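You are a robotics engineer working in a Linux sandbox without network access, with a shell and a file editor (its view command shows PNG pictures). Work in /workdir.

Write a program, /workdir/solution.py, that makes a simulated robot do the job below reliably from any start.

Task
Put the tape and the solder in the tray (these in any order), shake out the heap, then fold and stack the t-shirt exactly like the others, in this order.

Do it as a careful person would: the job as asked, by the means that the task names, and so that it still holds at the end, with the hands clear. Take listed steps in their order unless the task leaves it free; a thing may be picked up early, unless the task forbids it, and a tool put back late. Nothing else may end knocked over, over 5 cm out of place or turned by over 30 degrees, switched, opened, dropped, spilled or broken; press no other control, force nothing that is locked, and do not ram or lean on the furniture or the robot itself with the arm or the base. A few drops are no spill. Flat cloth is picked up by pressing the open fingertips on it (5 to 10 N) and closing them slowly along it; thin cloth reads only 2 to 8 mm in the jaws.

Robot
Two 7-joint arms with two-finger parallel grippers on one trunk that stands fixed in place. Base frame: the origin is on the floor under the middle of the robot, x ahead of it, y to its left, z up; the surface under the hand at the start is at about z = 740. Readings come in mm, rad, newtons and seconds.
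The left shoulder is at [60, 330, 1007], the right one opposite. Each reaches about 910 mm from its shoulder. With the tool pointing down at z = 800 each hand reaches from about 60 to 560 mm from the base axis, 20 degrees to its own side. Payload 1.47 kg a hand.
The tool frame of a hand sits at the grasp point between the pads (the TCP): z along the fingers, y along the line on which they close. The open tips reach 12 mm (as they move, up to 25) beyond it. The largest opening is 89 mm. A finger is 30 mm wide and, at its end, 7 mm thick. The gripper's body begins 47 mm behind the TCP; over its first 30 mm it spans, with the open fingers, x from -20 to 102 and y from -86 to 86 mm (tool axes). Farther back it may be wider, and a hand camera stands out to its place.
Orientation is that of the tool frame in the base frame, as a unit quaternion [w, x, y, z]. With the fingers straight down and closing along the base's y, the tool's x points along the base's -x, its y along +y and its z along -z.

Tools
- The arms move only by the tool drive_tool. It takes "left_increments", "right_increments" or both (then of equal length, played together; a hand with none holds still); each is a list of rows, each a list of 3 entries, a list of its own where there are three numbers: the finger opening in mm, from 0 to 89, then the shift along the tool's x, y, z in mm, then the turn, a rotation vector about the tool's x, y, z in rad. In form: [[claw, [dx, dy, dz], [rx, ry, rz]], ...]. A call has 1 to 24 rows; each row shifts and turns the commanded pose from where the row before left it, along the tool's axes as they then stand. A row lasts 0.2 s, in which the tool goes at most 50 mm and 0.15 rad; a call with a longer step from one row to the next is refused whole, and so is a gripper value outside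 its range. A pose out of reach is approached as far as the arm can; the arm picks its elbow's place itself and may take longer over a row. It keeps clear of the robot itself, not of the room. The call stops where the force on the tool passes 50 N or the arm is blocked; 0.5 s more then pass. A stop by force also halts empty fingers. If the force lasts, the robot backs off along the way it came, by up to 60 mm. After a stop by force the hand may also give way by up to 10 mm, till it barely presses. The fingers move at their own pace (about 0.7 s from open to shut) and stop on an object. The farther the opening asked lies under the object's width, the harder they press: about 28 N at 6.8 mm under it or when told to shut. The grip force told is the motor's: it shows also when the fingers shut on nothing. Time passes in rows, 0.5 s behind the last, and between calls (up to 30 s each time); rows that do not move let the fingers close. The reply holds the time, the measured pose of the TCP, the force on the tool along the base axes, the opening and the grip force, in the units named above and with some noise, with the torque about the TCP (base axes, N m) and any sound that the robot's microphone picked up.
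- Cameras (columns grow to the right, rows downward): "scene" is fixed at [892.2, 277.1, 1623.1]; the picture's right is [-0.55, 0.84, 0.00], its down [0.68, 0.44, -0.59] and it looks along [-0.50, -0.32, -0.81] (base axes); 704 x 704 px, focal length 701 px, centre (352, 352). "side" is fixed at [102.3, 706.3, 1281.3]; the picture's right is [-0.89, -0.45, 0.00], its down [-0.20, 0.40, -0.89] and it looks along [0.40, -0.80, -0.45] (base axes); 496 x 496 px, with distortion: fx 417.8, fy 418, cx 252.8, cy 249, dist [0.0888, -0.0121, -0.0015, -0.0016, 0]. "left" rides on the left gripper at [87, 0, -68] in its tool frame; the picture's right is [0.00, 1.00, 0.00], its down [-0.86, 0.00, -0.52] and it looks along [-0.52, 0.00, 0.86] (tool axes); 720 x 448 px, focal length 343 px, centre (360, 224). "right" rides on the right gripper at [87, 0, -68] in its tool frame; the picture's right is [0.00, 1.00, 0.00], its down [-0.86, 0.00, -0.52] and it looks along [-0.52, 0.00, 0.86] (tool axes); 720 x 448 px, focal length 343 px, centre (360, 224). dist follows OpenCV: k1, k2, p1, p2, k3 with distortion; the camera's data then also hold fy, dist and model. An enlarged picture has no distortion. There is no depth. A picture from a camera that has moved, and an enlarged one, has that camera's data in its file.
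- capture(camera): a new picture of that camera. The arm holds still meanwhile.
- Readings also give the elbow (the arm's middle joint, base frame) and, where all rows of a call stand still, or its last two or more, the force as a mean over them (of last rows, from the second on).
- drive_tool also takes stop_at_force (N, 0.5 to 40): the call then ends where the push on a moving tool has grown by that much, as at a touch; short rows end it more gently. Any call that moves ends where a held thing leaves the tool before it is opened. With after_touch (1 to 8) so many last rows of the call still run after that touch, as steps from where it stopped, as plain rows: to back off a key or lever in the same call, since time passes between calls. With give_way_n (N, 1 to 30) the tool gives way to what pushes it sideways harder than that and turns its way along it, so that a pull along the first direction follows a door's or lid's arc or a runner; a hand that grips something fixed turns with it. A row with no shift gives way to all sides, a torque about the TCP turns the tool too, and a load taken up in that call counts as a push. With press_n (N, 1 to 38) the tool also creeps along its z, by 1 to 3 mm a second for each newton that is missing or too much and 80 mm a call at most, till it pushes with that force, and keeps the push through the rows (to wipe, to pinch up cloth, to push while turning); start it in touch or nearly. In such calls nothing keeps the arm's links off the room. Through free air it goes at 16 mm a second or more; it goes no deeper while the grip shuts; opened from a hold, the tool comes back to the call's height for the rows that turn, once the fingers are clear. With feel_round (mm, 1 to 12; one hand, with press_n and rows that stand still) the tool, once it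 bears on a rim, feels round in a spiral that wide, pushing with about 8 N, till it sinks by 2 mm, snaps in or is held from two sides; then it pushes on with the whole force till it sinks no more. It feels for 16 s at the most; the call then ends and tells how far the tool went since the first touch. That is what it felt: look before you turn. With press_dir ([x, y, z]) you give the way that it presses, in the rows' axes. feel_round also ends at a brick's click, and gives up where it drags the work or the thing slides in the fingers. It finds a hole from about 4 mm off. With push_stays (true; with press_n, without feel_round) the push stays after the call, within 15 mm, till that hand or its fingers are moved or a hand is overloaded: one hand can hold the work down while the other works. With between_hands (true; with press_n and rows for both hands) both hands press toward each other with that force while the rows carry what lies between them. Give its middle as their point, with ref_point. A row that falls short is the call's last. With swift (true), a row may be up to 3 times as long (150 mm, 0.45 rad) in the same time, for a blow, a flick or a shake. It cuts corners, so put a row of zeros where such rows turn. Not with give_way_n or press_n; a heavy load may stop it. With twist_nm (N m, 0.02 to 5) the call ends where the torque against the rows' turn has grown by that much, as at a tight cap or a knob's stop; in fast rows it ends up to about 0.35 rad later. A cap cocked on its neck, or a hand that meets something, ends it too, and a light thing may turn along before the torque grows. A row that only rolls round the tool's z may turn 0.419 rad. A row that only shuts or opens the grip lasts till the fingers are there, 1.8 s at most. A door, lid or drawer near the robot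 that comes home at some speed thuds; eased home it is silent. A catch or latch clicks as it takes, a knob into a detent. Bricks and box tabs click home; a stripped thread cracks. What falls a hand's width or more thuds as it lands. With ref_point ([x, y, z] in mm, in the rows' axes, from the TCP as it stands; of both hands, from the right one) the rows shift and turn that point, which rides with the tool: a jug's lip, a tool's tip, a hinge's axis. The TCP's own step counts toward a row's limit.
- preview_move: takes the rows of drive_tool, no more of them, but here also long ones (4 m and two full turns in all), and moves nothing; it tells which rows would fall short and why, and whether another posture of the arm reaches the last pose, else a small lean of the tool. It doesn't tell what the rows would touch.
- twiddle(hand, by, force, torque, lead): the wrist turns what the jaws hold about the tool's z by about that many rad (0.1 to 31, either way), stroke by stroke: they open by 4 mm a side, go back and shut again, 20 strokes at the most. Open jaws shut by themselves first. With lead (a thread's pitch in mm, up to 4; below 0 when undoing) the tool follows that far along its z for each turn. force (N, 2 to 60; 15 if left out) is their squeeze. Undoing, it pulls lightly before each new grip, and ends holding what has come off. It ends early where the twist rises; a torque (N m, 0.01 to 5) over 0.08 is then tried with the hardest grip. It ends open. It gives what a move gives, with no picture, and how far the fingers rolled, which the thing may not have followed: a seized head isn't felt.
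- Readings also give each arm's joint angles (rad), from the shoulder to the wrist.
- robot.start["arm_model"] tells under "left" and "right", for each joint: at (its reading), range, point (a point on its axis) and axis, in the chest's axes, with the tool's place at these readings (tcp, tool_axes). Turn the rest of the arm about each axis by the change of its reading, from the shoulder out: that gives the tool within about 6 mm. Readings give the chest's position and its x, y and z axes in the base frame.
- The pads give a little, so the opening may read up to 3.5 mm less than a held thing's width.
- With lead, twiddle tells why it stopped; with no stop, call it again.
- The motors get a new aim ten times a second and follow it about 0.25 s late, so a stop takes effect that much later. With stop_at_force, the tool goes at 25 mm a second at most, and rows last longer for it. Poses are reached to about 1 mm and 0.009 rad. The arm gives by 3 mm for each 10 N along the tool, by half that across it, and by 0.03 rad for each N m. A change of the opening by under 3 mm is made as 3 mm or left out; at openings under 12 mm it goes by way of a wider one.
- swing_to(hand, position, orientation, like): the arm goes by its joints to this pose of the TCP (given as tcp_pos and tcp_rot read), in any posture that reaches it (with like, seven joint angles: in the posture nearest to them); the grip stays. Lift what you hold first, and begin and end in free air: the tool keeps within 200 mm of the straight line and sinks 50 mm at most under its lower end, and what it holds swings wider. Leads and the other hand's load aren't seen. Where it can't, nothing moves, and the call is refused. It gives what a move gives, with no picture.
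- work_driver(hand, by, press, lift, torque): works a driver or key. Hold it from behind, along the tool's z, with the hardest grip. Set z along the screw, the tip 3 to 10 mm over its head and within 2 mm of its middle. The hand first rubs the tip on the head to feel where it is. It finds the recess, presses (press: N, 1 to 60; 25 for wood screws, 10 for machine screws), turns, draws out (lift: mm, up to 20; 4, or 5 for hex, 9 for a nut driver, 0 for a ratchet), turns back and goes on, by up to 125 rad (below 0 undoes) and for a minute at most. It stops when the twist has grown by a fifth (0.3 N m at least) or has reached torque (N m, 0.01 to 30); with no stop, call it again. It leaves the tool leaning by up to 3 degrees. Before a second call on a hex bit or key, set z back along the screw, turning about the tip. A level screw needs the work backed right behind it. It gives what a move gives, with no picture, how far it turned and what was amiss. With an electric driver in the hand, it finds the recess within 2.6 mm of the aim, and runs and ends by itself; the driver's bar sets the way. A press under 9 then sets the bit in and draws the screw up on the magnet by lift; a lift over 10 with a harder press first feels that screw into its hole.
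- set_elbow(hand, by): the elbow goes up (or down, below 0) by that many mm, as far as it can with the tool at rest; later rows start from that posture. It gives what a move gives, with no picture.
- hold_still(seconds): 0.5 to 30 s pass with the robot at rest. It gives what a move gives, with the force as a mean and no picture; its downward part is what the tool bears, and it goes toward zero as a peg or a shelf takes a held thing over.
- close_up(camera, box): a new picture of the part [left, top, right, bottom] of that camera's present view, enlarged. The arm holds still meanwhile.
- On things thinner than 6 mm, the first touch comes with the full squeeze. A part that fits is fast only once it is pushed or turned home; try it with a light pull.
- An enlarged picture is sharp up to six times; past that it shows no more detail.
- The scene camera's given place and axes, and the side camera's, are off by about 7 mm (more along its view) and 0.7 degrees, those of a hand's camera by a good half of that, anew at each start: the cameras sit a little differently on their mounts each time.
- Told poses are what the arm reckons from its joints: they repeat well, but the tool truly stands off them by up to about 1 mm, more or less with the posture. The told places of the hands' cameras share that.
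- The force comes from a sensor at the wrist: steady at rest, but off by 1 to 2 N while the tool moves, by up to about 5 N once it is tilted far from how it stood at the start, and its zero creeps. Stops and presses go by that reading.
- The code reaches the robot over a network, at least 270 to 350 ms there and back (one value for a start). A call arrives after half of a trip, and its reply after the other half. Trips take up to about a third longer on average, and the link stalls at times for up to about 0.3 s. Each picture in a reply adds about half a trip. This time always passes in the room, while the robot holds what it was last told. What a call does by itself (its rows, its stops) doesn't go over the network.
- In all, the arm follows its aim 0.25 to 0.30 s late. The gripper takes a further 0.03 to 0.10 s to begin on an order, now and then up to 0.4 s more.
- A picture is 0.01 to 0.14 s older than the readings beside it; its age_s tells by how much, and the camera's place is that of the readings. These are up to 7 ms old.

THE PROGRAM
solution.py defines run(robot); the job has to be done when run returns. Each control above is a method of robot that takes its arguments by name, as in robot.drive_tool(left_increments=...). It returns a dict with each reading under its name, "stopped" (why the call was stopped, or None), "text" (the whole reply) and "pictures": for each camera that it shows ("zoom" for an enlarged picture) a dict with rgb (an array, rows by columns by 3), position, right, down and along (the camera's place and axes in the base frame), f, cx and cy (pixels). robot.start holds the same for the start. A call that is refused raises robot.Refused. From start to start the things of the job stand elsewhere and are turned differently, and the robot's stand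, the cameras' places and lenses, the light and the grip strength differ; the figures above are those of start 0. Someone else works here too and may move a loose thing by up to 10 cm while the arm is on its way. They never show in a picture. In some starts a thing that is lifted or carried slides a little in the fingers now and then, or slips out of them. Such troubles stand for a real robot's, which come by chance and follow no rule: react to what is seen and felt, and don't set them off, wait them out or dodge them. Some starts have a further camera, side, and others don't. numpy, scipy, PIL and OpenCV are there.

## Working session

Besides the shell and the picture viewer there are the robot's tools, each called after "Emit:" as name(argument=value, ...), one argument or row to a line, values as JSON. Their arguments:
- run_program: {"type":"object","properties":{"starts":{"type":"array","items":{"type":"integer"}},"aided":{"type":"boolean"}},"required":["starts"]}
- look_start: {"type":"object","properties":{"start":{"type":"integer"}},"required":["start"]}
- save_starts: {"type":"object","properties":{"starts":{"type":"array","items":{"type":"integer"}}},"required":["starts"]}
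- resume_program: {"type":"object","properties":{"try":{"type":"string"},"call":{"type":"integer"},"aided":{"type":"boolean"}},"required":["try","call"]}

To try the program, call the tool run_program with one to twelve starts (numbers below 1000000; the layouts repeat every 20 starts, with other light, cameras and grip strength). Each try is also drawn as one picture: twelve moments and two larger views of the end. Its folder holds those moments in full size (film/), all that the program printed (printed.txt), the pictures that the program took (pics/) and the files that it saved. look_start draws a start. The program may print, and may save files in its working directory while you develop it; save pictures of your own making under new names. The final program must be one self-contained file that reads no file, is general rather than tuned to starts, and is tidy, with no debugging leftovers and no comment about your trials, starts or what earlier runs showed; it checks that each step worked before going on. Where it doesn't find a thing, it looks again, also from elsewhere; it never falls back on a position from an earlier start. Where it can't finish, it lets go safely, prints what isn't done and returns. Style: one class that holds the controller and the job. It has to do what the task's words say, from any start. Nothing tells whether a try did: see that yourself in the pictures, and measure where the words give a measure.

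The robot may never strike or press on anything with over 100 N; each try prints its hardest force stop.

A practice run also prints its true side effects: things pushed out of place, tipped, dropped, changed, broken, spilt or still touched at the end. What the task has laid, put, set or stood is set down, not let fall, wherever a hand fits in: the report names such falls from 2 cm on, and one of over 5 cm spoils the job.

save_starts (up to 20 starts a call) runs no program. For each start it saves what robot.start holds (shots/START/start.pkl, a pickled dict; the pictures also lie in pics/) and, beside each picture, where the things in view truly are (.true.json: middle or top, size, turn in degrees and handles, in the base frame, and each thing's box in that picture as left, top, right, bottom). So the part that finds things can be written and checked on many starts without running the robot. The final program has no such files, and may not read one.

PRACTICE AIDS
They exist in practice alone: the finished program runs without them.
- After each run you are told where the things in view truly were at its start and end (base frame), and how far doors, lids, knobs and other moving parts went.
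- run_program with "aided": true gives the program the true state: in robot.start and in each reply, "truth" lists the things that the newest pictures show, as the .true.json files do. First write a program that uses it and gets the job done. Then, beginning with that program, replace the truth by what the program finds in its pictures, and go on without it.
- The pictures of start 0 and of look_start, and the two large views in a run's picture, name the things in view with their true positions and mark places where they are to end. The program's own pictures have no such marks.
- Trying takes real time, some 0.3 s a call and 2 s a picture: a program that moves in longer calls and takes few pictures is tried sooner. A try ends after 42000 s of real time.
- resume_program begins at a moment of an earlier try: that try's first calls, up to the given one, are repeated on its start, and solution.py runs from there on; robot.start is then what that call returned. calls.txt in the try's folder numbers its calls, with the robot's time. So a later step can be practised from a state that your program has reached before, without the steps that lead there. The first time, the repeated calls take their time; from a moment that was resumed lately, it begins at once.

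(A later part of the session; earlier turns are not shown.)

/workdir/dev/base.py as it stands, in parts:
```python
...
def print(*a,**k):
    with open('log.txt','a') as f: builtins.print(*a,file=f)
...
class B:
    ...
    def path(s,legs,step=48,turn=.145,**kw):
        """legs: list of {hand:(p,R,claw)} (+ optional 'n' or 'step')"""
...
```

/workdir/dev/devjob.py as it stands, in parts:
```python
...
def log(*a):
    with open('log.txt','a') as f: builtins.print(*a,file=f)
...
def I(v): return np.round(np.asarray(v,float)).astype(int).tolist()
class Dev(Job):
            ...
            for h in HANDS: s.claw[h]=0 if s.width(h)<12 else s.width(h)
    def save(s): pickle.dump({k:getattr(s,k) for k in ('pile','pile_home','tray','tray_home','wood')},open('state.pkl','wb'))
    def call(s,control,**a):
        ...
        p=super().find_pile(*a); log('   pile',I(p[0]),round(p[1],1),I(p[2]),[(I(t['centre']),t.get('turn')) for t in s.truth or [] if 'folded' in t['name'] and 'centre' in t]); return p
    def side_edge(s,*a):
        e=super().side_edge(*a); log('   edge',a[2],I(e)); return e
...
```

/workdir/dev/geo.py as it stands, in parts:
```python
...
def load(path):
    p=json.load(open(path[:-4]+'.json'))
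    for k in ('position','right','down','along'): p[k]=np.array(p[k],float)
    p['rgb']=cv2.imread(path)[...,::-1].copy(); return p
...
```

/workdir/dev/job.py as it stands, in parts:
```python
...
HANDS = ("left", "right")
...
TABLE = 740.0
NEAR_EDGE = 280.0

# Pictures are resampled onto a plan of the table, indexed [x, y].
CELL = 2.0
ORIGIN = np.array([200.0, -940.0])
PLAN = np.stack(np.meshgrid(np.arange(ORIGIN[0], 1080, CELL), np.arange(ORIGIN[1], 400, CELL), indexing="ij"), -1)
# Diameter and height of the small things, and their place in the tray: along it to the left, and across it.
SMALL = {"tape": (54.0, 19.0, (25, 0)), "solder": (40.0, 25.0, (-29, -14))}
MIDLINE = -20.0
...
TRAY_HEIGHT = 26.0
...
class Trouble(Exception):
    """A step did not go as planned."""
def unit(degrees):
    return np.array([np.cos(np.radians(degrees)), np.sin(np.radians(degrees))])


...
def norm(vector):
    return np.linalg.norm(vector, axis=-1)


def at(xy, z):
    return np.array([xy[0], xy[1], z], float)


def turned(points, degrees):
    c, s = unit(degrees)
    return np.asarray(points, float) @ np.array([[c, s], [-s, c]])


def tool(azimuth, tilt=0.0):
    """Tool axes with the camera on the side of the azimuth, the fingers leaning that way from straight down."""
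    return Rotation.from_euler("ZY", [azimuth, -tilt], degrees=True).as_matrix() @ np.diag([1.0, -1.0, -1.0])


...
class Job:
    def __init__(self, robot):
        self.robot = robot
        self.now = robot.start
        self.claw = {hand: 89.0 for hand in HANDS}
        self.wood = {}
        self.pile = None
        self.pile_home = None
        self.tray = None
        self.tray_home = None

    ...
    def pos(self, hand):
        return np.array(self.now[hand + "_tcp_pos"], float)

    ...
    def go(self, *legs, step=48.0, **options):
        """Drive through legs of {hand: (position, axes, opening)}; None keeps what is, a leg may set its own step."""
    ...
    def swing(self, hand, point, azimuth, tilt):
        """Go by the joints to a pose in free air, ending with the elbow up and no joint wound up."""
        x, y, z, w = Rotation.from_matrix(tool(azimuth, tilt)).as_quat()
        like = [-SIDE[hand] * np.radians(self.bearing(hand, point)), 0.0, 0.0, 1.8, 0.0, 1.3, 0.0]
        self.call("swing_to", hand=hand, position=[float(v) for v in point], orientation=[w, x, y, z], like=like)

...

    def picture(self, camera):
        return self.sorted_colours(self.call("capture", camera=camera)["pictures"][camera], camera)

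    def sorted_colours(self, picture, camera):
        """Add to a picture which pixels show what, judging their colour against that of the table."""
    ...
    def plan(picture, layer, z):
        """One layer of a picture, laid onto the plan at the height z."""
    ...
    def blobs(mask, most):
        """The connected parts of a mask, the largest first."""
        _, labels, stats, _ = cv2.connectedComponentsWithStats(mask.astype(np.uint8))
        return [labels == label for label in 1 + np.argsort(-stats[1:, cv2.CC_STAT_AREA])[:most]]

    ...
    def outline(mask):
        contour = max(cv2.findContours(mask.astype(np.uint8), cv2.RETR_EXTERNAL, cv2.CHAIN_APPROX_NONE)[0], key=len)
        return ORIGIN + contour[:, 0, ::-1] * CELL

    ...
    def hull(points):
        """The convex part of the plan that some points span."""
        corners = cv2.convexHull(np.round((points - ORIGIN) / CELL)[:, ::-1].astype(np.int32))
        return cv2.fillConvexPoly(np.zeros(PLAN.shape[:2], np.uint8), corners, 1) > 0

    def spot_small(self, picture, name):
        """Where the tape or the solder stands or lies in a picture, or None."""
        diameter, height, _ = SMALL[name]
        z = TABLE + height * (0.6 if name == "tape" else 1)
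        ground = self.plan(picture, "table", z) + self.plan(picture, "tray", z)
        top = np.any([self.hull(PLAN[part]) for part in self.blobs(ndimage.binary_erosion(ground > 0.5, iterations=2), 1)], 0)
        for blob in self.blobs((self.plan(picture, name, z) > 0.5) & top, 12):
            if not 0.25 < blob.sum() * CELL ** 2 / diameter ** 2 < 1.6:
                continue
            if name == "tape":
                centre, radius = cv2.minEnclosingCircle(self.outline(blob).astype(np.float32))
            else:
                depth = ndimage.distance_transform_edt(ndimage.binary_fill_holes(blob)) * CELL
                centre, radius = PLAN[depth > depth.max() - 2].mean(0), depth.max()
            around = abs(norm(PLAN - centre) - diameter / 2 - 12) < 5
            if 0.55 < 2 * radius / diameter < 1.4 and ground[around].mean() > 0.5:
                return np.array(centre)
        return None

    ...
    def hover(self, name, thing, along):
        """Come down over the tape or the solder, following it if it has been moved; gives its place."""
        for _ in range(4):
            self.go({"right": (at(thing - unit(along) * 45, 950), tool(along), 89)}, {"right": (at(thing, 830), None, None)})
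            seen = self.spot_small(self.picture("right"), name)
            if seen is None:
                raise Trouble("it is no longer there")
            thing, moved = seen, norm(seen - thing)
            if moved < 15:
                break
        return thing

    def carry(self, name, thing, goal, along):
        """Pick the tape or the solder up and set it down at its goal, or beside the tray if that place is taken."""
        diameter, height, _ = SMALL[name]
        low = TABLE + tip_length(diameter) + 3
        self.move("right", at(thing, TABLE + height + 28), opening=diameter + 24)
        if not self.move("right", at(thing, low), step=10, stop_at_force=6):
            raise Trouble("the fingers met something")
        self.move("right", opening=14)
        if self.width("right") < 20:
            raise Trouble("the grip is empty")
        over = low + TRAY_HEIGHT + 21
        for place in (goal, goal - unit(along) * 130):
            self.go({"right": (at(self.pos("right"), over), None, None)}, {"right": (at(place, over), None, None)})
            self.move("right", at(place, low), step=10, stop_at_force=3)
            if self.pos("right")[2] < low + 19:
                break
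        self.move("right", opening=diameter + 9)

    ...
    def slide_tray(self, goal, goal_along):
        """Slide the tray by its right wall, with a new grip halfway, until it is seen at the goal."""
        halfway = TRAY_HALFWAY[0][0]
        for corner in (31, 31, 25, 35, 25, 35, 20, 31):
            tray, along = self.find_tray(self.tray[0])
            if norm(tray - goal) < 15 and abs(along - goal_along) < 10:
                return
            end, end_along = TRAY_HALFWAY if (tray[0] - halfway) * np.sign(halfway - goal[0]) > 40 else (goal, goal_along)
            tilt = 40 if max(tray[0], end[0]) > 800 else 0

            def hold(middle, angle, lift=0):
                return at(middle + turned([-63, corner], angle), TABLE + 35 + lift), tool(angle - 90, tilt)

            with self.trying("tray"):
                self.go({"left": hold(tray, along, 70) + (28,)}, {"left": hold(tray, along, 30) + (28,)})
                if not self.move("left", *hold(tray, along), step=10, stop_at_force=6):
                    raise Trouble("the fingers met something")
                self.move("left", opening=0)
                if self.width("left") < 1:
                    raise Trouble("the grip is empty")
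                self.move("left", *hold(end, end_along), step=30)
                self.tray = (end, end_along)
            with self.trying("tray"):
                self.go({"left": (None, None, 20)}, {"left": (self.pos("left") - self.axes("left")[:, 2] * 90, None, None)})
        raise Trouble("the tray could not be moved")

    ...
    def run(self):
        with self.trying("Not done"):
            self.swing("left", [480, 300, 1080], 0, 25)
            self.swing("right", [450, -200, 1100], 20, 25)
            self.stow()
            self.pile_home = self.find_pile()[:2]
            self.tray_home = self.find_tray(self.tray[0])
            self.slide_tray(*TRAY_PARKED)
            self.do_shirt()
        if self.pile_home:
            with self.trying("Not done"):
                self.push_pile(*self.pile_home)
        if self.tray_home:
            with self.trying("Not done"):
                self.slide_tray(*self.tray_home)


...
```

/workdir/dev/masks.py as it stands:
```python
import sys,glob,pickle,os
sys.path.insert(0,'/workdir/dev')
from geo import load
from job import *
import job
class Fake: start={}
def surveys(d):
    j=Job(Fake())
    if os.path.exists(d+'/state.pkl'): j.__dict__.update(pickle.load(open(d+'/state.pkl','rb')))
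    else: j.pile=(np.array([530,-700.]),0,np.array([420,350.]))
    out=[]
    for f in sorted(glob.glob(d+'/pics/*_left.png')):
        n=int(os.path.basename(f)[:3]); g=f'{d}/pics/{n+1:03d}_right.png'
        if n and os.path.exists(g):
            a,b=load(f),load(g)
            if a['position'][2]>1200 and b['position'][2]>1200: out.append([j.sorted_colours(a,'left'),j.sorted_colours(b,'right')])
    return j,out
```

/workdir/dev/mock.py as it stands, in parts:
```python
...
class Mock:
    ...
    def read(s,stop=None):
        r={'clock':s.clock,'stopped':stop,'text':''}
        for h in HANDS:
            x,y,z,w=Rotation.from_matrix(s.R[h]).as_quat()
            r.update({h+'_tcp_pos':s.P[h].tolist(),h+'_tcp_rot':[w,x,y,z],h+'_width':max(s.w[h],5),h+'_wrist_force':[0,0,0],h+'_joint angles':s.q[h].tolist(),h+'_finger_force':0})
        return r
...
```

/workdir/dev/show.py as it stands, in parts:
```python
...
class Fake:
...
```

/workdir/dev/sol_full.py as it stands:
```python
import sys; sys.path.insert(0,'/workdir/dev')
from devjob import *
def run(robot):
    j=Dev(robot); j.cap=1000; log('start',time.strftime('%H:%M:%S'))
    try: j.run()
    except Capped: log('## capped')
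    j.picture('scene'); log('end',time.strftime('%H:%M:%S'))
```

```bash
cd /workdir; cp dev/job.py dev/job_v9.py; python3 - <<'E'
s=open('dev/job.py').read()
def rep(a,b):
    global s
    assert s.count(a)==1,(s.count(a),a)
    s=s.replace(a,b)
rep('''NEAR_EDGE = 280.0
''','''NEAR_EDGE = 280.0
# The open fingertips as a hand's camera should have them: their distance, and their middle (right, down, ahead).
FINGERTIPS = (96.0, np.array([0.0, 21.2, 101.8]))
''')
rep('(-29, -14)','(-29, -18)')
rep('''        self.wood = {}
''','''        self.wood = {}
        self.mount = {hand: np.zeros(3) for hand in HANDS}
''')
rep('''    def picture(self, camera):
        return self.sorted_colours(self.call("capture", camera=camera)["pictures"][camera], camera)
''','''    def calibrate(self, hand, place, azimuth):
        """Bring an open hand to a place, and tell from its fingertips in the picture how far its camera sits off."""
        pictures = [self.picture(hand)]
        self.swing(hand, place, azimuth, 25)
        pictures.append(self.picture(hand))
        light = np.max([picture["rgb"].max(2) for picture in pictures], 0).astype(np.float32)
        light, tips = cv2.GaussianBlur(light, (0, 0), 1), []
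        for left in (128, 452):
            window = light[240:340, left:left + 140]
            for finger in self.blobs(ndimage.binary_opening(window < np.median(window[:20]) / 2, iterations=2), 1):
                pixels = np.argwhere(finger)[:, ::-1] + [left + 0.5, 240.5]
                tips.append(pixels[pixels[:, 1] < pixels[0, 1] + 6].mean(0) - [pictures[0]["cx"], pictures[0]["cy"]])
        if len(tips) == 2 and abs(tips[0][1] - tips[1][1]) < 8:
            seen = at(np.mean(tips, 0), pictures[0]["f"]) * FINGERTIPS[0] / norm(tips[0] - tips[1])
            if norm(FINGERTIPS[1] - seen) < 18:
                self.mount[hand] = FINGERTIPS[1] - seen

    def picture(self, hand):
        picture = dict(self.call("capture", camera=hand)["pictures"][hand])
        picture["position"] = picture["position"] + self.mount[hand] @ [picture[axis] for axis in ("right", "down", "along")]
        return self.sorted_colours(picture, hand)
''')
rep('''            around = abs(norm(PLAN - centre) - diameter / 2 - 12) < 5
            if 0.55 < 2 * radius / diameter < 1.4 and ground[around].mean() > 0.5:
''','''            around = (abs(norm(PLAN - centre) - diameter / 2 - 12) < 5) & top
            if 0.55 < 2 * radius / diameter < 1.4 and ground[around].sum() > around.sum() / 2:
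''')
rep('''        for _ in range(4):
            self.go({"right": (at(thing - unit(along) * 45, 950), tool(along), 89)}, {"right": (at(thing, 830), None, None)})
            seen = self.spot_small(self.picture("right"), name)
            if seen is None:
                raise Trouble("it is no longer there")
            thing, moved = seen, norm(seen - thing)
            if moved < 15:
                break
        return thing
''','''        for height in (830, 830, 870, 910):
            self.go({"right": (at(thing - unit(along) * 45, 950), tool(along), 89)},
                    {"right": (at(thing, height), None, None)})
            seen = self.spot_small(self.picture("right"), name)
            if seen is not None:
                thing, moved = seen, norm(seen - thing)
                if moved < 15:
                    return thing
        raise Trouble("it is no longer there")
''')
rep('''        over = low + TRAY_HEIGHT + 21
''','''        beside = goal + (thing - goal) * min(1, 150 / norm(thing - goal))
        self.go(*({"right": (at(place, low + 18), None, None)} for place in (thing, beside)), step=36)
        over = low + TRAY_HEIGHT + 21
''')
rep('''            self.go({"right": (at(self.pos("right"), over), None, None)}, {"right": (at(place, over), None, None)})
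''','''            self.go(*({"right": (at(point, over), None, None)} for point in (self.pos("right"), place)), step=36)
''')
rep('for corner in (31, 31, 25, 35, 25, 35, 20, 31):','for corner in (32, 32, 36, 27, 36, 27, 32, 22, 32):')
rep('if norm(tray - goal) < 15 and','if norm(tray - goal) < 18 and')
rep('turned([-63, corner], angle)','turned([-64, corner + tilt / 6], angle)')
rep('''            self.swing("left", [480, 300, 1080], 0, 25)
            self.swing("right", [450, -200, 1100], 20, 25)
''','''            self.calibrate("left", [480, 300, 1080], 0)
            self.calibrate("right", [450, -200, 1100], 20)
''')
open('dev/job.py','w').write(s)
d=open('dev/devjob.py').read()
d=d.replace("'tray_home','wood')","'tray_home','wood','mount')")
d=d.replace("    def side_edge(s,*a):","""    def calibrate(s,h,*a):
        super().calibrate(h,*a); log('   mount',h,np.round(s.mount[h],1).tolist())
    def spot_tray(s,p):
        r=super().spot_tray(p)
        if r is not None: log('   tray',I(r[0]),I(r[1]),[(I(t['centre']),t.get('turn')) for t in s.truth or [] if 'tray' in t['name'] and 'centre' in t])
        return r
    def spot_small(s,p,n):
        r=super().spot_small(p,n); log('   small',n,None if r is None else I(r),[I(t['centre']) for t in s.truth or [] if n in t['name'] and 'centre' in t]); return r
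    def side_edge(s,*a):""")
open('dev/devjob.py','w').write(d)
E
sed -i "s/j.picture('scene')/j.call('capture',camera='scene')/" dev/sol_full.py
cat > /tmp/t5.py <<'E'
import sys; sys.path.insert(0,'/workdir/dev')
from dataset import *
j=Job(Fake())
for k in ('043','045','054'):
    p=j.sorted_colours(load(f'runs/041_start30/pics/{k}_right.png'),'right'); print(k,j.spot_small(p,'solder'))
E
python3 /tmp/t5.py
cat > solution.py <<'E'
import sys; sys.path.insert(0,'/workdir/dev')
from devjob import *
class T(Dev):
    def do_shirt(s): pass
def run(robot):
    j=T(robot); log('start',time.strftime('%H:%M:%S')); j.run(); log('end',time.strftime('%H:%M:%S'))
E
```

```text
043 [ 306.66666667 -100.66666667]
045 None
054 None
```

```bash
cd /workdir; cat > /tmp/t5.py <<'E'
import sys; sys.path.insert(0,'/workdir/dev')
from dataset import *
j=Job(Fake()); ims=[]
for k in ('043','045'):
    p=j.sorted_colours(load(f'runs/041_start30/pics/{k}_right.png'),'right'); z=765
    ground=j.plan(p,'table',z)+j.plan(p,'tray',z)
    top=np.any([j.hull(PLAN[part]) for part in j.blobs(ndimage.binary_erosion(ground>0.5,iterations=2),1)],0)
    so=j.plan(p,'solder',z)>.5
    im=np.dstack([ground*120,top*100,so*255]).astype(np.uint8)[0:140,350:490][::-1,::-1]; ims.append(cv2.resize(im,(448,448),interpolation=0))
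    q=p['rgb'][...,::-1].copy(); q[p['solder']]=q[p['solder']]//2+np.uint8([127,0,127]); ims.append(q)
    for b in j.blobs(so&top,4):
        depth=ndimage.distance_transform_edt(ndimage.binary_fill_holes(b))*CELL; print(k,b.sum()*4/1600,depth.max(),PLAN[depth>depth.max()-2].mean(0))
cv2.imwrite('/tmp/a.png',np.vstack([np.hstack(ims[:2]),np.hstack(ims[2:])]))
E
python3 /tmp/t5.py
```

```text
043 0.6525 12.0 [ 306.66666667 -100.66666667]
043 0.04 2.0 [416.625 122.125]
043 0.0075 2.0 [386.66666667 122.        ]
043 0.0075 2.0 [386. 114.]
045 0.4925 8.246211251235321 [ 303.06666667 -120.4       ]
```

View /tmp/a.png

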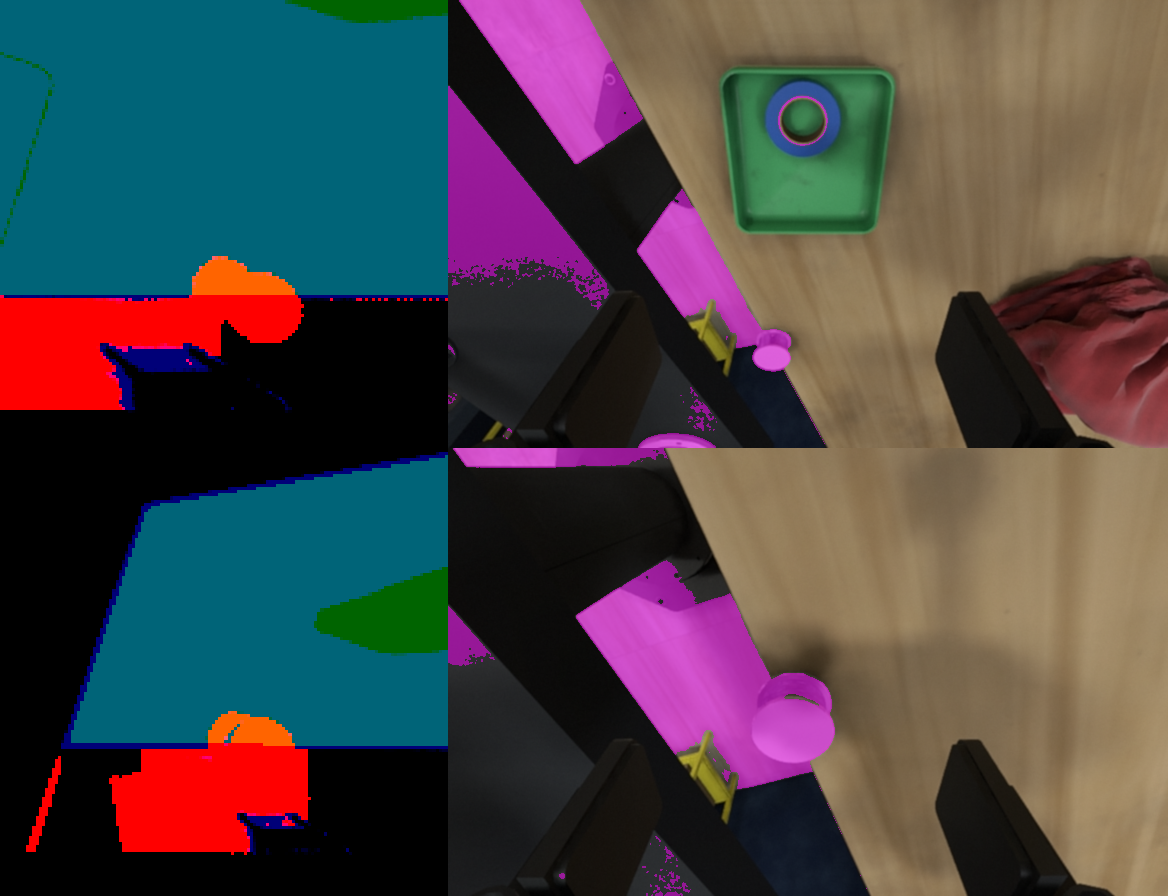

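```bash
cd /workdir; python3 - <<'E'
s=open('dev/job.py').read()
def rep(a,b):
    global s
    assert s.count(a)==1,(s.count(a),a)
    s=s.replace(a,b)
rep('''        for blob in self.blobs((self.plan(picture, name, z) > 0.5) & top, 12):
            if not 0.25 < blob.sum() * CELL ** 2 / diameter ** 2 < 1.6:
                continue
''','''        coloured = self.plan(picture, name, z) > 0.5
        for blob in self.blobs(coloured & top, 12):
            if not 0.25 < blob.sum() * CELL ** 2 / diameter ** 2 < 1.6:
                continue
            overhang = coloured & ~top & ndimage.binary_dilation(blob, iterations=11)
            blob = blob | overhang
''')
open('dev/job.py','w').write(s)
E
cat > /tmp/t6.py <<'E'
import sys; sys.path.insert(0,'/workdir/dev')
from dataset import *
j=Job(Fake())
for k in ('043','045','054'):
    p=j.sorted_colours(load(f'runs/041_start30/pics/{k}_right.png'),'right'); print(k,j.spot_small(p,'solder'))
# old against new on all stow pictures
import importlib, job_v9
o=job_v9.Job(Fake()); n=0
for d in sorted(glob.glob('runs/041_*')):
    j=Job(Fake())
    for f in sorted(glob.glob(d+'/pics/*_right.png'))[1:14]:
        p=j.sorted_colours(load(f),'right')
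        for name in SMALL:
            a,b=o.spot_small(p,name),j.spot_small(p,name); n+=1
            if (a is None)!=(b is None) or a is not None and norm(a-b)>2: print(f,name,a,b)
print(n)
E
python3 /tmp/t6.py
```

```text
043 [ 296.66666667 -103.33333333]
045 [ 292.46153846 -116.46153846]
054 [ 291.26315789 -116.84210526]
runs/041_start23/pics/006_right.png solder None [288.   14.5]
runs/041_start23/pics/007_right.png solder None [288.04166667  23.79166667]
runs/041_start23/pics/026_right.png solder None [ 279.87096774 -272.93548387]
runs/041_start30/pics/026_right.png solder None [ 277.25423729 -257.76271186]
runs/041_start30/pics/041_right.png solder [ 306.66666667 -100.66666667] [ 293.92 -111.76]
runs/041_start30/pics/042_right.png solder [ 306.66666667 -100.66666667] [ 293.33333333 -112.95238095]
runs/041_start30/pics/043_right.png solder [ 306.66666667 -100.66666667] [ 296.66666667 -103.33333333]
runs/041_start32/pics/021_right.png solder [ 378.83333333 -346.16666667] [ 375.16666667 -352.33333333]
runs/041_start32/pics/022_right.png solder [ 379.  -345.4] [ 376.         -351.11111111]
runs/041_start32/pics/023_right.png solder [ 379.  -345.4] [ 375.11111111 -351.55555556]
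runs/041_start36/pics/029_right.png solder None [293.64102564  29.12820513]
runs/041_start36/pics/030_right.png solder None [293.66666667  29.47619048]
runs/041_start36/pics/031_right.png solder None [293.6744186   30.23255814]
runs/041_start39/pics/029_right.png solder [ 362.57142857 -468.85714286] [ 285.63736264 -491.0989011 ]
312
```

```bash
cd /workdir; cat > /tmp/t5.py <<'E'
import sys; sys.path.insert(0,'/workdir/dev')
from dataset import *
j=Job(Fake()); ims=[]
for k in ('23/pics/006','23/pics/026','30/pics/026','36/pics/029','39/pics/029','30/pics/045'):
    j=Job(Fake()); p=j.sorted_colours(load(f'runs/041_start{k}_right.png'),'right'); z=765
    ground=j.plan(p,'table',z)+j.plan(p,'tray',z)
    top=np.any([j.hull(PLAN[part]) for part in j.blobs(ndimage.binary_erosion(ground>0.5,iterations=2),1)],0)
    so=j.plan(p,'solder',z)>.5
    im=np.dstack([ground*120,top*100,so*255]).astype(np.uint8)[0:130,150:650][::-1,::-1]; ims.append(cv2.resize(im,(1000,260),interpolation=0))
    for b in j.blobs(so&top,3):
        depth=ndimage.distance_transform_edt(ndimage.binary_fill_holes(b))*CELL; print(k,b.sum()*4/1600,depth.max(),PLAN[depth>depth.max()-2].mean(0))
cv2.imwrite('/tmp/a.png',np.vstack([np.hstack(ims[k:k+2]) for k in (0,2,4)]))
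E
python3 /tmp/t5.py
```

```text
23/pics/006 0.795 8.0 [297.33333333 -15.11111111]
23/pics/006 0.215 2.0 [373.86046512 -77.60465116]
23/pics/006 0.105 4.47213595499958 [ 298.5        -102.33333333]
23/pics/026 0.33 4.0 [ 290.57142857 -296.        ]
23/pics/026 0.18 4.0 [ 290.11764706 -402.11764706]
23/pics/026 0.1525 2.0 [449.27868852  98.52459016]
30/pics/026 0.295 4.0 [ 288.         -272.95238095]
30/pics/026 0.235 2.0 [ 288.10638298 -376.80851064]
30/pics/026 0.1475 17.08800749063506 [405.27272727 121.09090909]
36/pics/029 0.2575 4.0 [304.           3.71428571]
36/pics/029 0.2125 7.211102550927978 [ 412.25  -330.625]
36/pics/029 0.035 2.0 [472. 145.]
39/pics/029 0.9275 4.0 [ 296.54676259 -507.81294964]
39/pics/029 0.8925 20.0 [ 362.57142857 -468.85714286]
39/pics/029 0.04 2.8284271247461903 [ 532.25  -663.875]
30/pics/045 0.4925 8.246211251235321 [ 303.06666667 -120.4       ]
```

View /tmp/a.png

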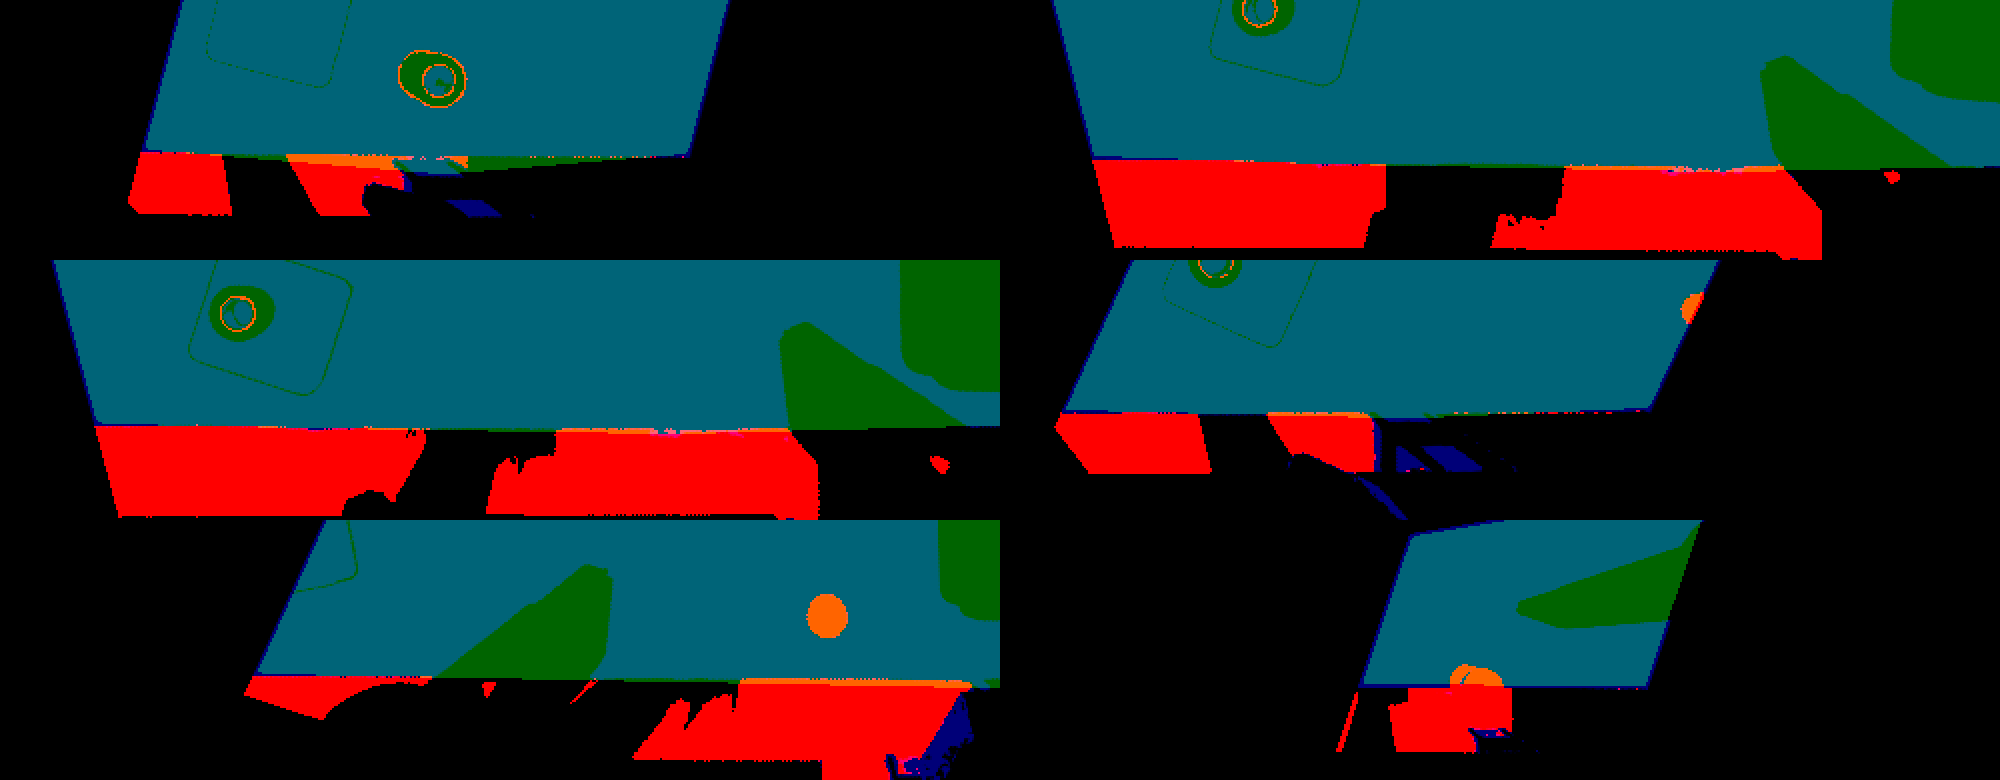

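```bash
cd /workdir; python3 - <<'E'
s=open('dev/job.py').read()
def rep(a,b):
    global s
    assert s.count(a)==1,(s.count(a),a)
    s=s.replace(a,b)
rep('''            if not 0.25 < blob.sum() * CELL ** 2 / diameter ** 2 < 1.6:
                continue
            overhang = coloured & ~top & ndimage.binary_dilation(blob, iterations=11)
            blob = blob | overhang
            if name == "tape":
                centre, radius = cv2.minEnclosingCircle(self.outline(blob).astype(np.float32))
            else:
                depth = ndimage.distance_transform_edt(ndimage.binary_fill_holes(blob)) * CELL
''','''            centre, radius = cv2.minEnclosingCircle(self.outline(blob).astype(np.float32))
            if not max(diameter ** 2 / 4, 0.9 * radius ** 2) < blob.sum() * CELL ** 2 < 1.6 * diameter ** 2:
                continue
            if name == "solder":
                overhang = coloured & ~top & ndimage.binary_dilation(blob, iterations=11)
                depth = ndimage.distance_transform_edt(ndimage.binary_fill_holes(blob | overhang)) * CELL
''')
open('dev/job.py','w').write(s)
E
python3 /tmp/t6.py
```

```text
043 [ 296.66666667 -103.33333333]
045 [ 292.46153846 -116.46153846]
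054 [ 291.26315789 -116.84210526]
runs/041_start22/pics/004_right.png solder [349.6 -94. ] None
runs/041_start23/pics/004_right.png solder [381.09090909 -91.09090909] None
runs/041_start30/pics/041_right.png solder [ 306.66666667 -100.66666667] [ 293.92 -111.76]
runs/041_start30/pics/042_right.png solder [ 306.66666667 -100.66666667] [ 293.33333333 -112.95238095]
runs/041_start30/pics/043_right.png solder [ 306.66666667 -100.66666667] [ 296.66666667 -103.33333333]
runs/041_start32/pics/004_right.png solder [352.33333333 -87.        ] None
runs/041_start32/pics/021_right.png solder [ 378.83333333 -346.16666667] [ 375.16666667 -352.33333333]
runs/041_start32/pics/022_right.png solder [ 379.  -345.4] [ 376.         -351.11111111]
runs/041_start32/pics/023_right.png solder [ 379.  -345.4] [ 375.11111111 -351.55555556]
runs/041_start39/pics/004_right.png solder [ 373.33333333 -100.22222222] None
312
```

Emit:
run_program(
  starts=[22,30,36,1,4,24,25,26,29,31,35,37],
  aided=true,
)

```text
start 22: the program ran to its end; ended at 174 s after 92 calls; force stops 0; side effects: none; picture: runs/042_start22/film.png
truly, at the start (base frame, mm): tape middle [349.0, -92.0, 749.0], turned -103.0 degrees; tray top [475.0, 88.0, 744.0], turned -73.0 degrees; solder middle [385.0, -419.0, 752.0], turned 61.0 degrees; red t-shirt middle [646.0, -241.0, 779.0], its own corners (two of the hem, then the upper outer ends) [[774.0, -246.0, 742.0], [634.0, -275.0, 741.0], [749.0, -133.0, 742.0], [731.0, -308.0, 741.0]], the middle of its top edge [512.0, -209.0, 744.0], 13% lying open; tray middle [475.0, 88.0, 753.0], turned -73.0 degrees
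truly, at the end (base frame, mm): tape middle [465.0, 112.0, 753.0], turned -102.0 degrees; tray top [477.0, 88.0, 744.0], turned -73.0 degrees; solder middle [500.0, 63.0, 756.0], turned 61.0 degrees; red t-shirt middle [646.0, -241.0, 779.0], its own corners (two of the hem, then the upper outer ends) [[774.0, -246.0, 742.0], [634.0, -275.0, 741.0], [749.0, -133.0, 742.0], [731.0, -308.0, 741.0]], the middle of its top edge [512.0, -209.0, 744.0], 13% lying open; tray middle [477.0, 88.0, 753.0], turned -73.0 degrees; folded red t-shirt middle [547.0, -666.0, 769.0], turned -90.0 degrees

start 30: the program ran to its end; ended at 174 s after 94 calls; force stops 0; side effects: none; picture: runs/042_start30/film.png
truly, at the start (base frame, mm): tape middle [380.0, -84.0, 749.0], turned -94.0 degrees; tray top [399.0, 81.0, 744.0], turned -108.0 degrees; solder middle [353.0, -474.0, 752.0], turned 111.0 degrees; red t-shirt middle [646.0, -219.0, 779.0], its own corners (two of the hem, then the upper outer ends) [[518.0, -214.0, 742.0], [658.0, -184.0, 741.0], [543.0, -326.0, 742.0], [561.0, -151.0, 741.0]], the middle of its top edge [781.0, -251.0, 744.0], 13% lying open; tray middle [399.0, 81.0, 753.0], turned -108.0 degrees
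truly, at the end (base frame, mm): tape middle [403.0, 106.0, 753.0], turned -92.0 degrees; tray top [399.0, 80.0, 744.0], turned -108.0 degrees; solder middle [404.0, 43.0, 756.0], turned 112.0 degrees; red t-shirt middle [646.0, -219.0, 779.0], its own corners (two of the hem, then the upper outer ends) [[518.0, -214.0, 742.0], [658.0, -184.0, 741.0], [543.0, -326.0, 742.0], [561.0, -151.0, 741.0]], the middle of its top edge [781.0, -251.0, 744.0], 13% lying open; tray middle [399.0, 80.0, 753.0], turned -108.0 degrees; folded red t-shirt middle [510.0, -705.0, 769.0], turned -88.0 degrees

start 36: the program ran to its end; ended at 170 s after 91 calls; force stops 0; side effects: none; picture: runs/042_start36/film.png
truly, at the start (base frame, mm): tape middle [385.0, -33.0, 749.0], turned -117.0 degrees; tray top [449.0, 113.0, 744.0], turned -115.0 degrees; solder middle [398.0, -406.0, 752.0], turned 119.0 degrees; red t-shirt middle [646.0, -241.0, 779.0], its own corners (two of the hem, then the upper outer ends) [[774.0, -246.0, 742.0], [634.0, -275.0, 741.0], [749.0, -133.0, 742.0], [731.0, -308.0, 741.0]], the middle of its top edge [512.0, -209.0, 744.0], 13% lying open; tray middle [449.0, 113.0, 753.0], turned -115.0 degrees
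truly, at the end (base frame, mm): tape middle [458.0, 139.0, 753.0], turned -129.0 degrees; tray top [449.0, 112.0, 744.0], turned -114.0 degrees; solder middle [450.0, 76.0, 756.0], turned 120.0 degrees; red t-shirt middle [646.0, -241.0, 779.0], its own corners (two of the hem, then the upper outer ends) [[774.0, -246.0, 742.0], [634.0, -275.0, 741.0], [749.0, -133.0, 742.0], [731.0, -308.0, 741.0]], the middle of its top edge [512.0, -209.0, 744.0], 13% lying open; tray middle [449.0, 112.0, 753.0], turned -114.0 degrees; folded red t-shirt middle [505.0, -729.0, 769.0], turned -86.0 degrees
tape: stopped in row 1 (right hand): the held thing left the tool; the commanded pose is now the measured one

start 1: the program ran to its end; ended at 176 s after 98 calls; force stops 0; side effects: none; picture: runs/042_start1/film.png
truly, at the start (base frame, mm): tape middle [370.0, -86.0, 749.0], turned -104.0 degrees; tray top [475.0, 119.0, 744.0], turned -115.0 degrees; solder middle [386.0, -460.0, 752.0], turned 97.0 degrees; red t-shirt middle [641.0, -240.0, 793.0], its own corners (two of the hem, then the upper outer ends) [[736.0, -268.0, 742.0], [687.0, -249.0, 741.0], [739.0, -159.0, 753.0], [719.0, -193.0, 744.0]], the middle of its top edge [617.0, -242.0, 833.0], 12% lying open; tray middle [475.0, 119.0, 753.0], turned -115.0 degrees
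truly, at the end (base frame, mm): tape middle [484.0, 139.0, 753.0], turned -101.0 degrees; tray top [474.0, 116.0, 744.0], turned -115.0 degrees; solder middle [476.0, 78.0, 756.0], turned 98.0 degrees; red t-shirt middle [641.0, -240.0, 793.0], its own corners (two of the hem, then the upper outer ends) [[736.0, -268.0, 742.0], [687.0, -249.0, 741.0], [739.0, -159.0, 753.0], [719.0, -193.0, 744.0]], the middle of its top edge [617.0, -242.0, 833.0], 12% lying open; tray middle [474.0, 116.0, 753.0], turned -115.0 degrees; folded red t-shirt middle [544.0, -685.0, 769.0], turned -88.0 degrees

start 4: the program ran to its end; ended at 160 s after 92 calls; force stops 0; side effects: none; picture: runs/042_start4/film.png
truly, at the start (base frame, mm): tape middle [354.0, -44.0, 749.0], turned -87.0 degrees; tray top [465.0, 98.0, 744.0], turned -80.0 degrees; solder middle [350.0, -426.0, 752.0], turned 119.0 degrees; red t-shirt middle [646.0, -241.0, 779.0], its own corners (two of the hem, then the upper outer ends) [[774.0, -246.0, 742.0], [634.0, -275.0, 741.0], [749.0, -133.0, 742.0], [731.0, -308.0, 741.0]], the middle of its top edge [512.0, -209.0, 744.0], 13% lying open; tray middle [465.0, 98.0, 753.0], turned -80.0 degrees
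truly, at the end (base frame, mm): tape middle [461.0, 125.0, 753.0], turned -87.0 degrees; tray top [467.0, 96.0, 744.0], turned -79.0 degrees; solder middle [489.0, 73.0, 756.0], turned 119.0 degrees; red t-shirt middle [646.0, -241.0, 779.0], its own corners (two of the hem, then the upper outer ends) [[774.0, -246.0, 742.0], [634.0, -275.0, 741.0], [749.0, -133.0, 742.0], [731.0, -308.0, 741.0]], the middle of its top edge [512.0, -209.0, 744.0], 13% lying open; tray middle [467.0, 96.0, 753.0], turned -79.0 degrees; folded red t-shirt middle [500.0, -671.0, 769.0], turned -89.0 degrees

start 24: the program ran to its end; ended at 173 s after 94 calls; force stops 0; side effects: none; picture: runs/042_start24/film.png
truly, at the start (base frame, mm): tape middle [354.0, -44.0, 749.0], turned -87.0 degrees; tray top [465.0, 98.0, 744.0], turned -80.0 degrees; solder middle [350.0, -426.0, 752.0], turned 119.0 degrees; red t-shirt middle [646.0, -241.0, 779.0], its own corners (two of the hem, then the upper outer ends) [[774.0, -246.0, 742.0], [634.0, -275.0, 741.0], [749.0, -133.0, 742.0], [731.0, -308.0, 741.0]], the middle of its top edge [512.0, -209.0, 744.0], 13% lying open; tray middle [465.0, 98.0, 753.0], turned -80.0 degrees
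truly, at the end (base frame, mm): tape middle [459.0, 126.0, 753.0], turned -88.0 degrees; tray top [464.0, 99.0, 744.0], turned -79.0 degrees; solder middle [486.0, 75.0, 756.0], turned 119.0 degrees; red t-shirt middle [646.0, -241.0, 779.0], its own corners (two of the hem, then the upper outer ends) [[774.0, -246.0, 742.0], [634.0, -275.0, 741.0], [749.0, -133.0, 742.0], [731.0, -308.0, 741.0]], the middle of its top edge [512.0, -209.0, 744.0], 13% lying open; tray middle [464.0, 99.0, 753.0], turned -79.0 degrees; folded red t-shirt middle [500.0, -671.0, 769.0], turned -89.0 degrees

start 25: the program ran to its end; ended at 167 s after 92 calls; force stops 0; side effects: none; picture: runs/042_start25/film.png
truly, at the start (base frame, mm): tape middle [345.0, -87.0, 749.0], turned -66.0 degrees; tray top [458.0, 103.0, 744.0], turned -74.0 degrees; solder middle [369.0, -415.0, 752.0], turned 102.0 degrees; red t-shirt middle [651.0, -219.0, 793.0], its own corners (two of the hem, then the upper outer ends) [[556.0, -192.0, 742.0], [605.0, -211.0, 741.0], [553.0, -301.0, 753.0], [573.0, -267.0, 744.0]], the middle of its top edge [675.0, -218.0, 833.0], 12% lying open; tray middle [458.0, 103.0, 753.0], turned -74.0 degrees
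truly, at the end (base frame, mm): tape middle [451.0, 125.0, 753.0], turned -65.0 degrees; tray top [458.0, 102.0, 744.0], turned -74.0 degrees; solder middle [485.0, 75.0, 756.0], turned 102.0 degrees; red t-shirt middle [651.0, -219.0, 793.0], its own corners (two of the hem, then the upper outer ends) [[556.0, -192.0, 742.0], [605.0, -211.0, 741.0], [553.0, -301.0, 753.0], [573.0, -267.0, 744.0]], the middle of its top edge [675.0, -218.0, 833.0], 12% lying open; tray middle [458.0, 102.0, 753.0], turned -74.0 degrees; folded red t-shirt middle [571.0, -675.0, 769.0], turned -95.0 degrees

start 26: the program ran to its end; ended at 174 s after 92 calls; force stops 0; side effects: none; picture: runs/042_start26/film.png
truly, at the start (base frame, mm): tape middle [348.0, -52.0, 749.0], turned -59.0 degrees; tray top [418.0, 139.0, 744.0], turned -67.0 degrees; solder middle [367.0, -414.0, 752.0], turned 96.0 degrees; red t-shirt middle [646.0, -219.0, 779.0], its own corners (two of the hem, then the upper outer ends) [[518.0, -214.0, 742.0], [658.0, -184.0, 741.0], [543.0, -326.0, 742.0], [561.0, -151.0, 741.0]], the middle of its top edge [781.0, -251.0, 744.0], 13% lying open; tray middle [418.0, 139.0, 753.0], turned -67.0 degrees
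truly, at the end (base frame, mm): tape middle [409.0, 164.0, 753.0], turned -59.0 degrees; tray top [419.0, 141.0, 744.0], turned -67.0 degrees; solder middle [446.0, 118.0, 756.0], turned 97.0 degrees; red t-shirt middle [646.0, -219.0, 779.0], its own corners (two of the hem, then the upper outer ends) [[518.0, -214.0, 742.0], [658.0, -184.0, 741.0], [543.0, -326.0, 742.0], [561.0, -151.0, 741.0]], the middle of its top edge [781.0, -251.0, 744.0], 13% lying open; tray middle [419.0, 141.0, 753.0], turned -67.0 degrees; folded red t-shirt middle [537.0, -670.0, 769.0], turned -76.0 degrees

start 29: the program ran to its end; ended at 163 s after 92 calls; force stops 0; side effects: none; picture: runs/042_start29/film.png
truly, at the start (base frame, mm): tape middle [337.0, -50.0, 749.0], turned -81.0 degrees; tray top [459.0, 87.0, 744.0], turned -75.0 degrees; solder middle [388.0, -409.0, 752.0], turned 103.0 degrees; red t-shirt middle [646.0, -219.0, 779.0], its own corners (two of the hem, then the upper outer ends) [[518.0, -214.0, 742.0], [658.0, -184.0, 741.0], [543.0, -326.0, 742.0], [561.0, -151.0, 741.0]], the middle of its top edge [781.0, -251.0, 744.0], 13% lying open; tray middle [459.0, 87.0, 753.0], turned -75.0 degrees
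truly, at the end (base frame, mm): tape middle [453.0, 114.0, 753.0], turned -81.0 degrees; tray top [461.0, 87.0, 744.0], turned -74.0 degrees; solder middle [485.0, 65.0, 756.0], turned 103.0 degrees; red t-shirt middle [646.0, -219.0, 779.0], its own corners (two of the hem, then the upper outer ends) [[518.0, -214.0, 742.0], [658.0, -184.0, 741.0], [543.0, -326.0, 742.0], [561.0, -151.0, 741.0]], the middle of its top edge [781.0, -251.0, 744.0], 13% lying open; tray middle [461.0, 87.0, 753.0], turned -74.0 degrees; folded red t-shirt middle [536.0, -669.0, 769.0], turned -90.0 degrees

start 31: the program ran to its end; ended at 181 s after 94 calls; force stops 0; side effects: none; picture: runs/042_start31/film.png
truly, at the start (base frame, mm): tape middle [356.0, -37.0, 749.0], turned -68.0 degrees; tray top [418.0, 134.0, 744.0], turned -107.0 degrees; solder middle [378.0, -440.0, 752.0], turned 84.0 degrees; red t-shirt middle [641.0, -240.0, 793.0], its own corners (two of the hem, then the upper outer ends) [[736.0, -268.0, 742.0], [687.0, -249.0, 741.0], [739.0, -159.0, 753.0], [719.0, -193.0, 744.0]], the middle of its top edge [617.0, -242.0, 833.0], 12% lying open; tray middle [418.0, 134.0, 753.0], turned -107.0 degrees
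truly, at the end (base frame, mm): tape middle [423.0, 158.0, 753.0], turned -67.0 degrees; tray top [417.0, 133.0, 744.0], turned -107.0 degrees; solder middle [424.0, 98.0, 756.0], turned 84.0 degrees; red t-shirt middle [641.0, -240.0, 793.0], its own corners (two of the hem, then the upper outer ends) [[736.0, -268.0, 742.0], [687.0, -249.0, 741.0], [739.0, -159.0, 753.0], [719.0, -193.0, 744.0]], the middle of its top edge [617.0, -242.0, 833.0], 12% lying open; tray middle [417.0, 133.0, 753.0], turned -107.0 degrees; folded red t-shirt middle [504.0, -694.0, 769.0], turned -86.0 degrees

start 35: the program ran to its end; ended at 174 s after 96 calls; force stops 0; side effects: none; picture: runs/042_start35/film.png
truly, at the start (base frame, mm): tape middle [408.0, -21.0, 749.0], turned -79.0 degrees; tray top [402.0, 140.0, 744.0], turned -89.0 degrees; solder middle [395.0, -452.0, 752.0], turned 121.0 degrees; red t-shirt middle [646.0, -241.0, 779.0], its own corners (two of the hem, then the upper outer ends) [[774.0, -246.0, 742.0], [634.0, -275.0, 741.0], [749.0, -133.0, 742.0], [731.0, -308.0, 741.0]], the middle of its top edge [512.0, -209.0, 744.0], 13% lying open; tray middle [402.0, 140.0, 753.0], turned -89.0 degrees
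truly, at the end (base frame, mm): tape middle [400.0, 168.0, 753.0], turned -78.0 degrees; tray top [402.0, 141.0, 744.0], turned -88.0 degrees; solder middle [418.0, 111.0, 756.0], turned 122.0 degrees; red t-shirt middle [646.0, -241.0, 779.0], its own corners (two of the hem, then the upper outer ends) [[774.0, -246.0, 742.0], [634.0, -275.0, 741.0], [749.0, -133.0, 742.0], [731.0, -308.0, 741.0]], the middle of its top edge [512.0, -209.0, 744.0], 13% lying open; tray middle [402.0, 141.0, 753.0], turned -88.0 degrees; folded red t-shirt middle [513.0, -705.0, 769.0], turned -95.0 degrees

start 37: the program ran to its end; ended at 171 s after 92 calls; force stops 0; side effects: none; picture: runs/042_start37/film.png
truly, at the start (base frame, mm): tape middle [383.0, -36.0, 749.0], turned -67.0 degrees; tray top [458.0, 140.0, 744.0], turned -107.0 degrees; solder middle [354.0, -404.0, 752.0], turned 128.0 degrees; red t-shirt middle [646.0, -241.0, 779.0], its own corners (two of the hem, then the upper outer ends) [[774.0, -246.0, 742.0], [634.0, -275.0, 741.0], [749.0, -133.0, 742.0], [731.0, -308.0, 741.0]], the middle of its top edge [512.0, -209.0, 744.0], 13% lying open; tray middle [458.0, 140.0, 753.0], turned -107.0 degrees
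truly, at the end (base frame, mm): tape middle [470.0, 165.0, 753.0], turned -68.0 degrees; tray top [460.0, 139.0, 744.0], turned -106.0 degrees; solder middle [468.0, 102.0, 756.0], turned 129.0 degrees; red t-shirt middle [646.0, -241.0, 779.0], its own corners (two of the hem, then the upper outer ends) [[774.0, -246.0, 742.0], [634.0, -275.0, 741.0], [749.0, -133.0, 742.0], [731.0, -308.0, 741.0]], the middle of its top edge [512.0, -209.0, 744.0], 13% lying open; tray middle [460.0, 139.0, 753.0], turned -106.0 degrees; folded red t-shirt middle [567.0, -674.0, 769.0], turned -74.0 degrees
```

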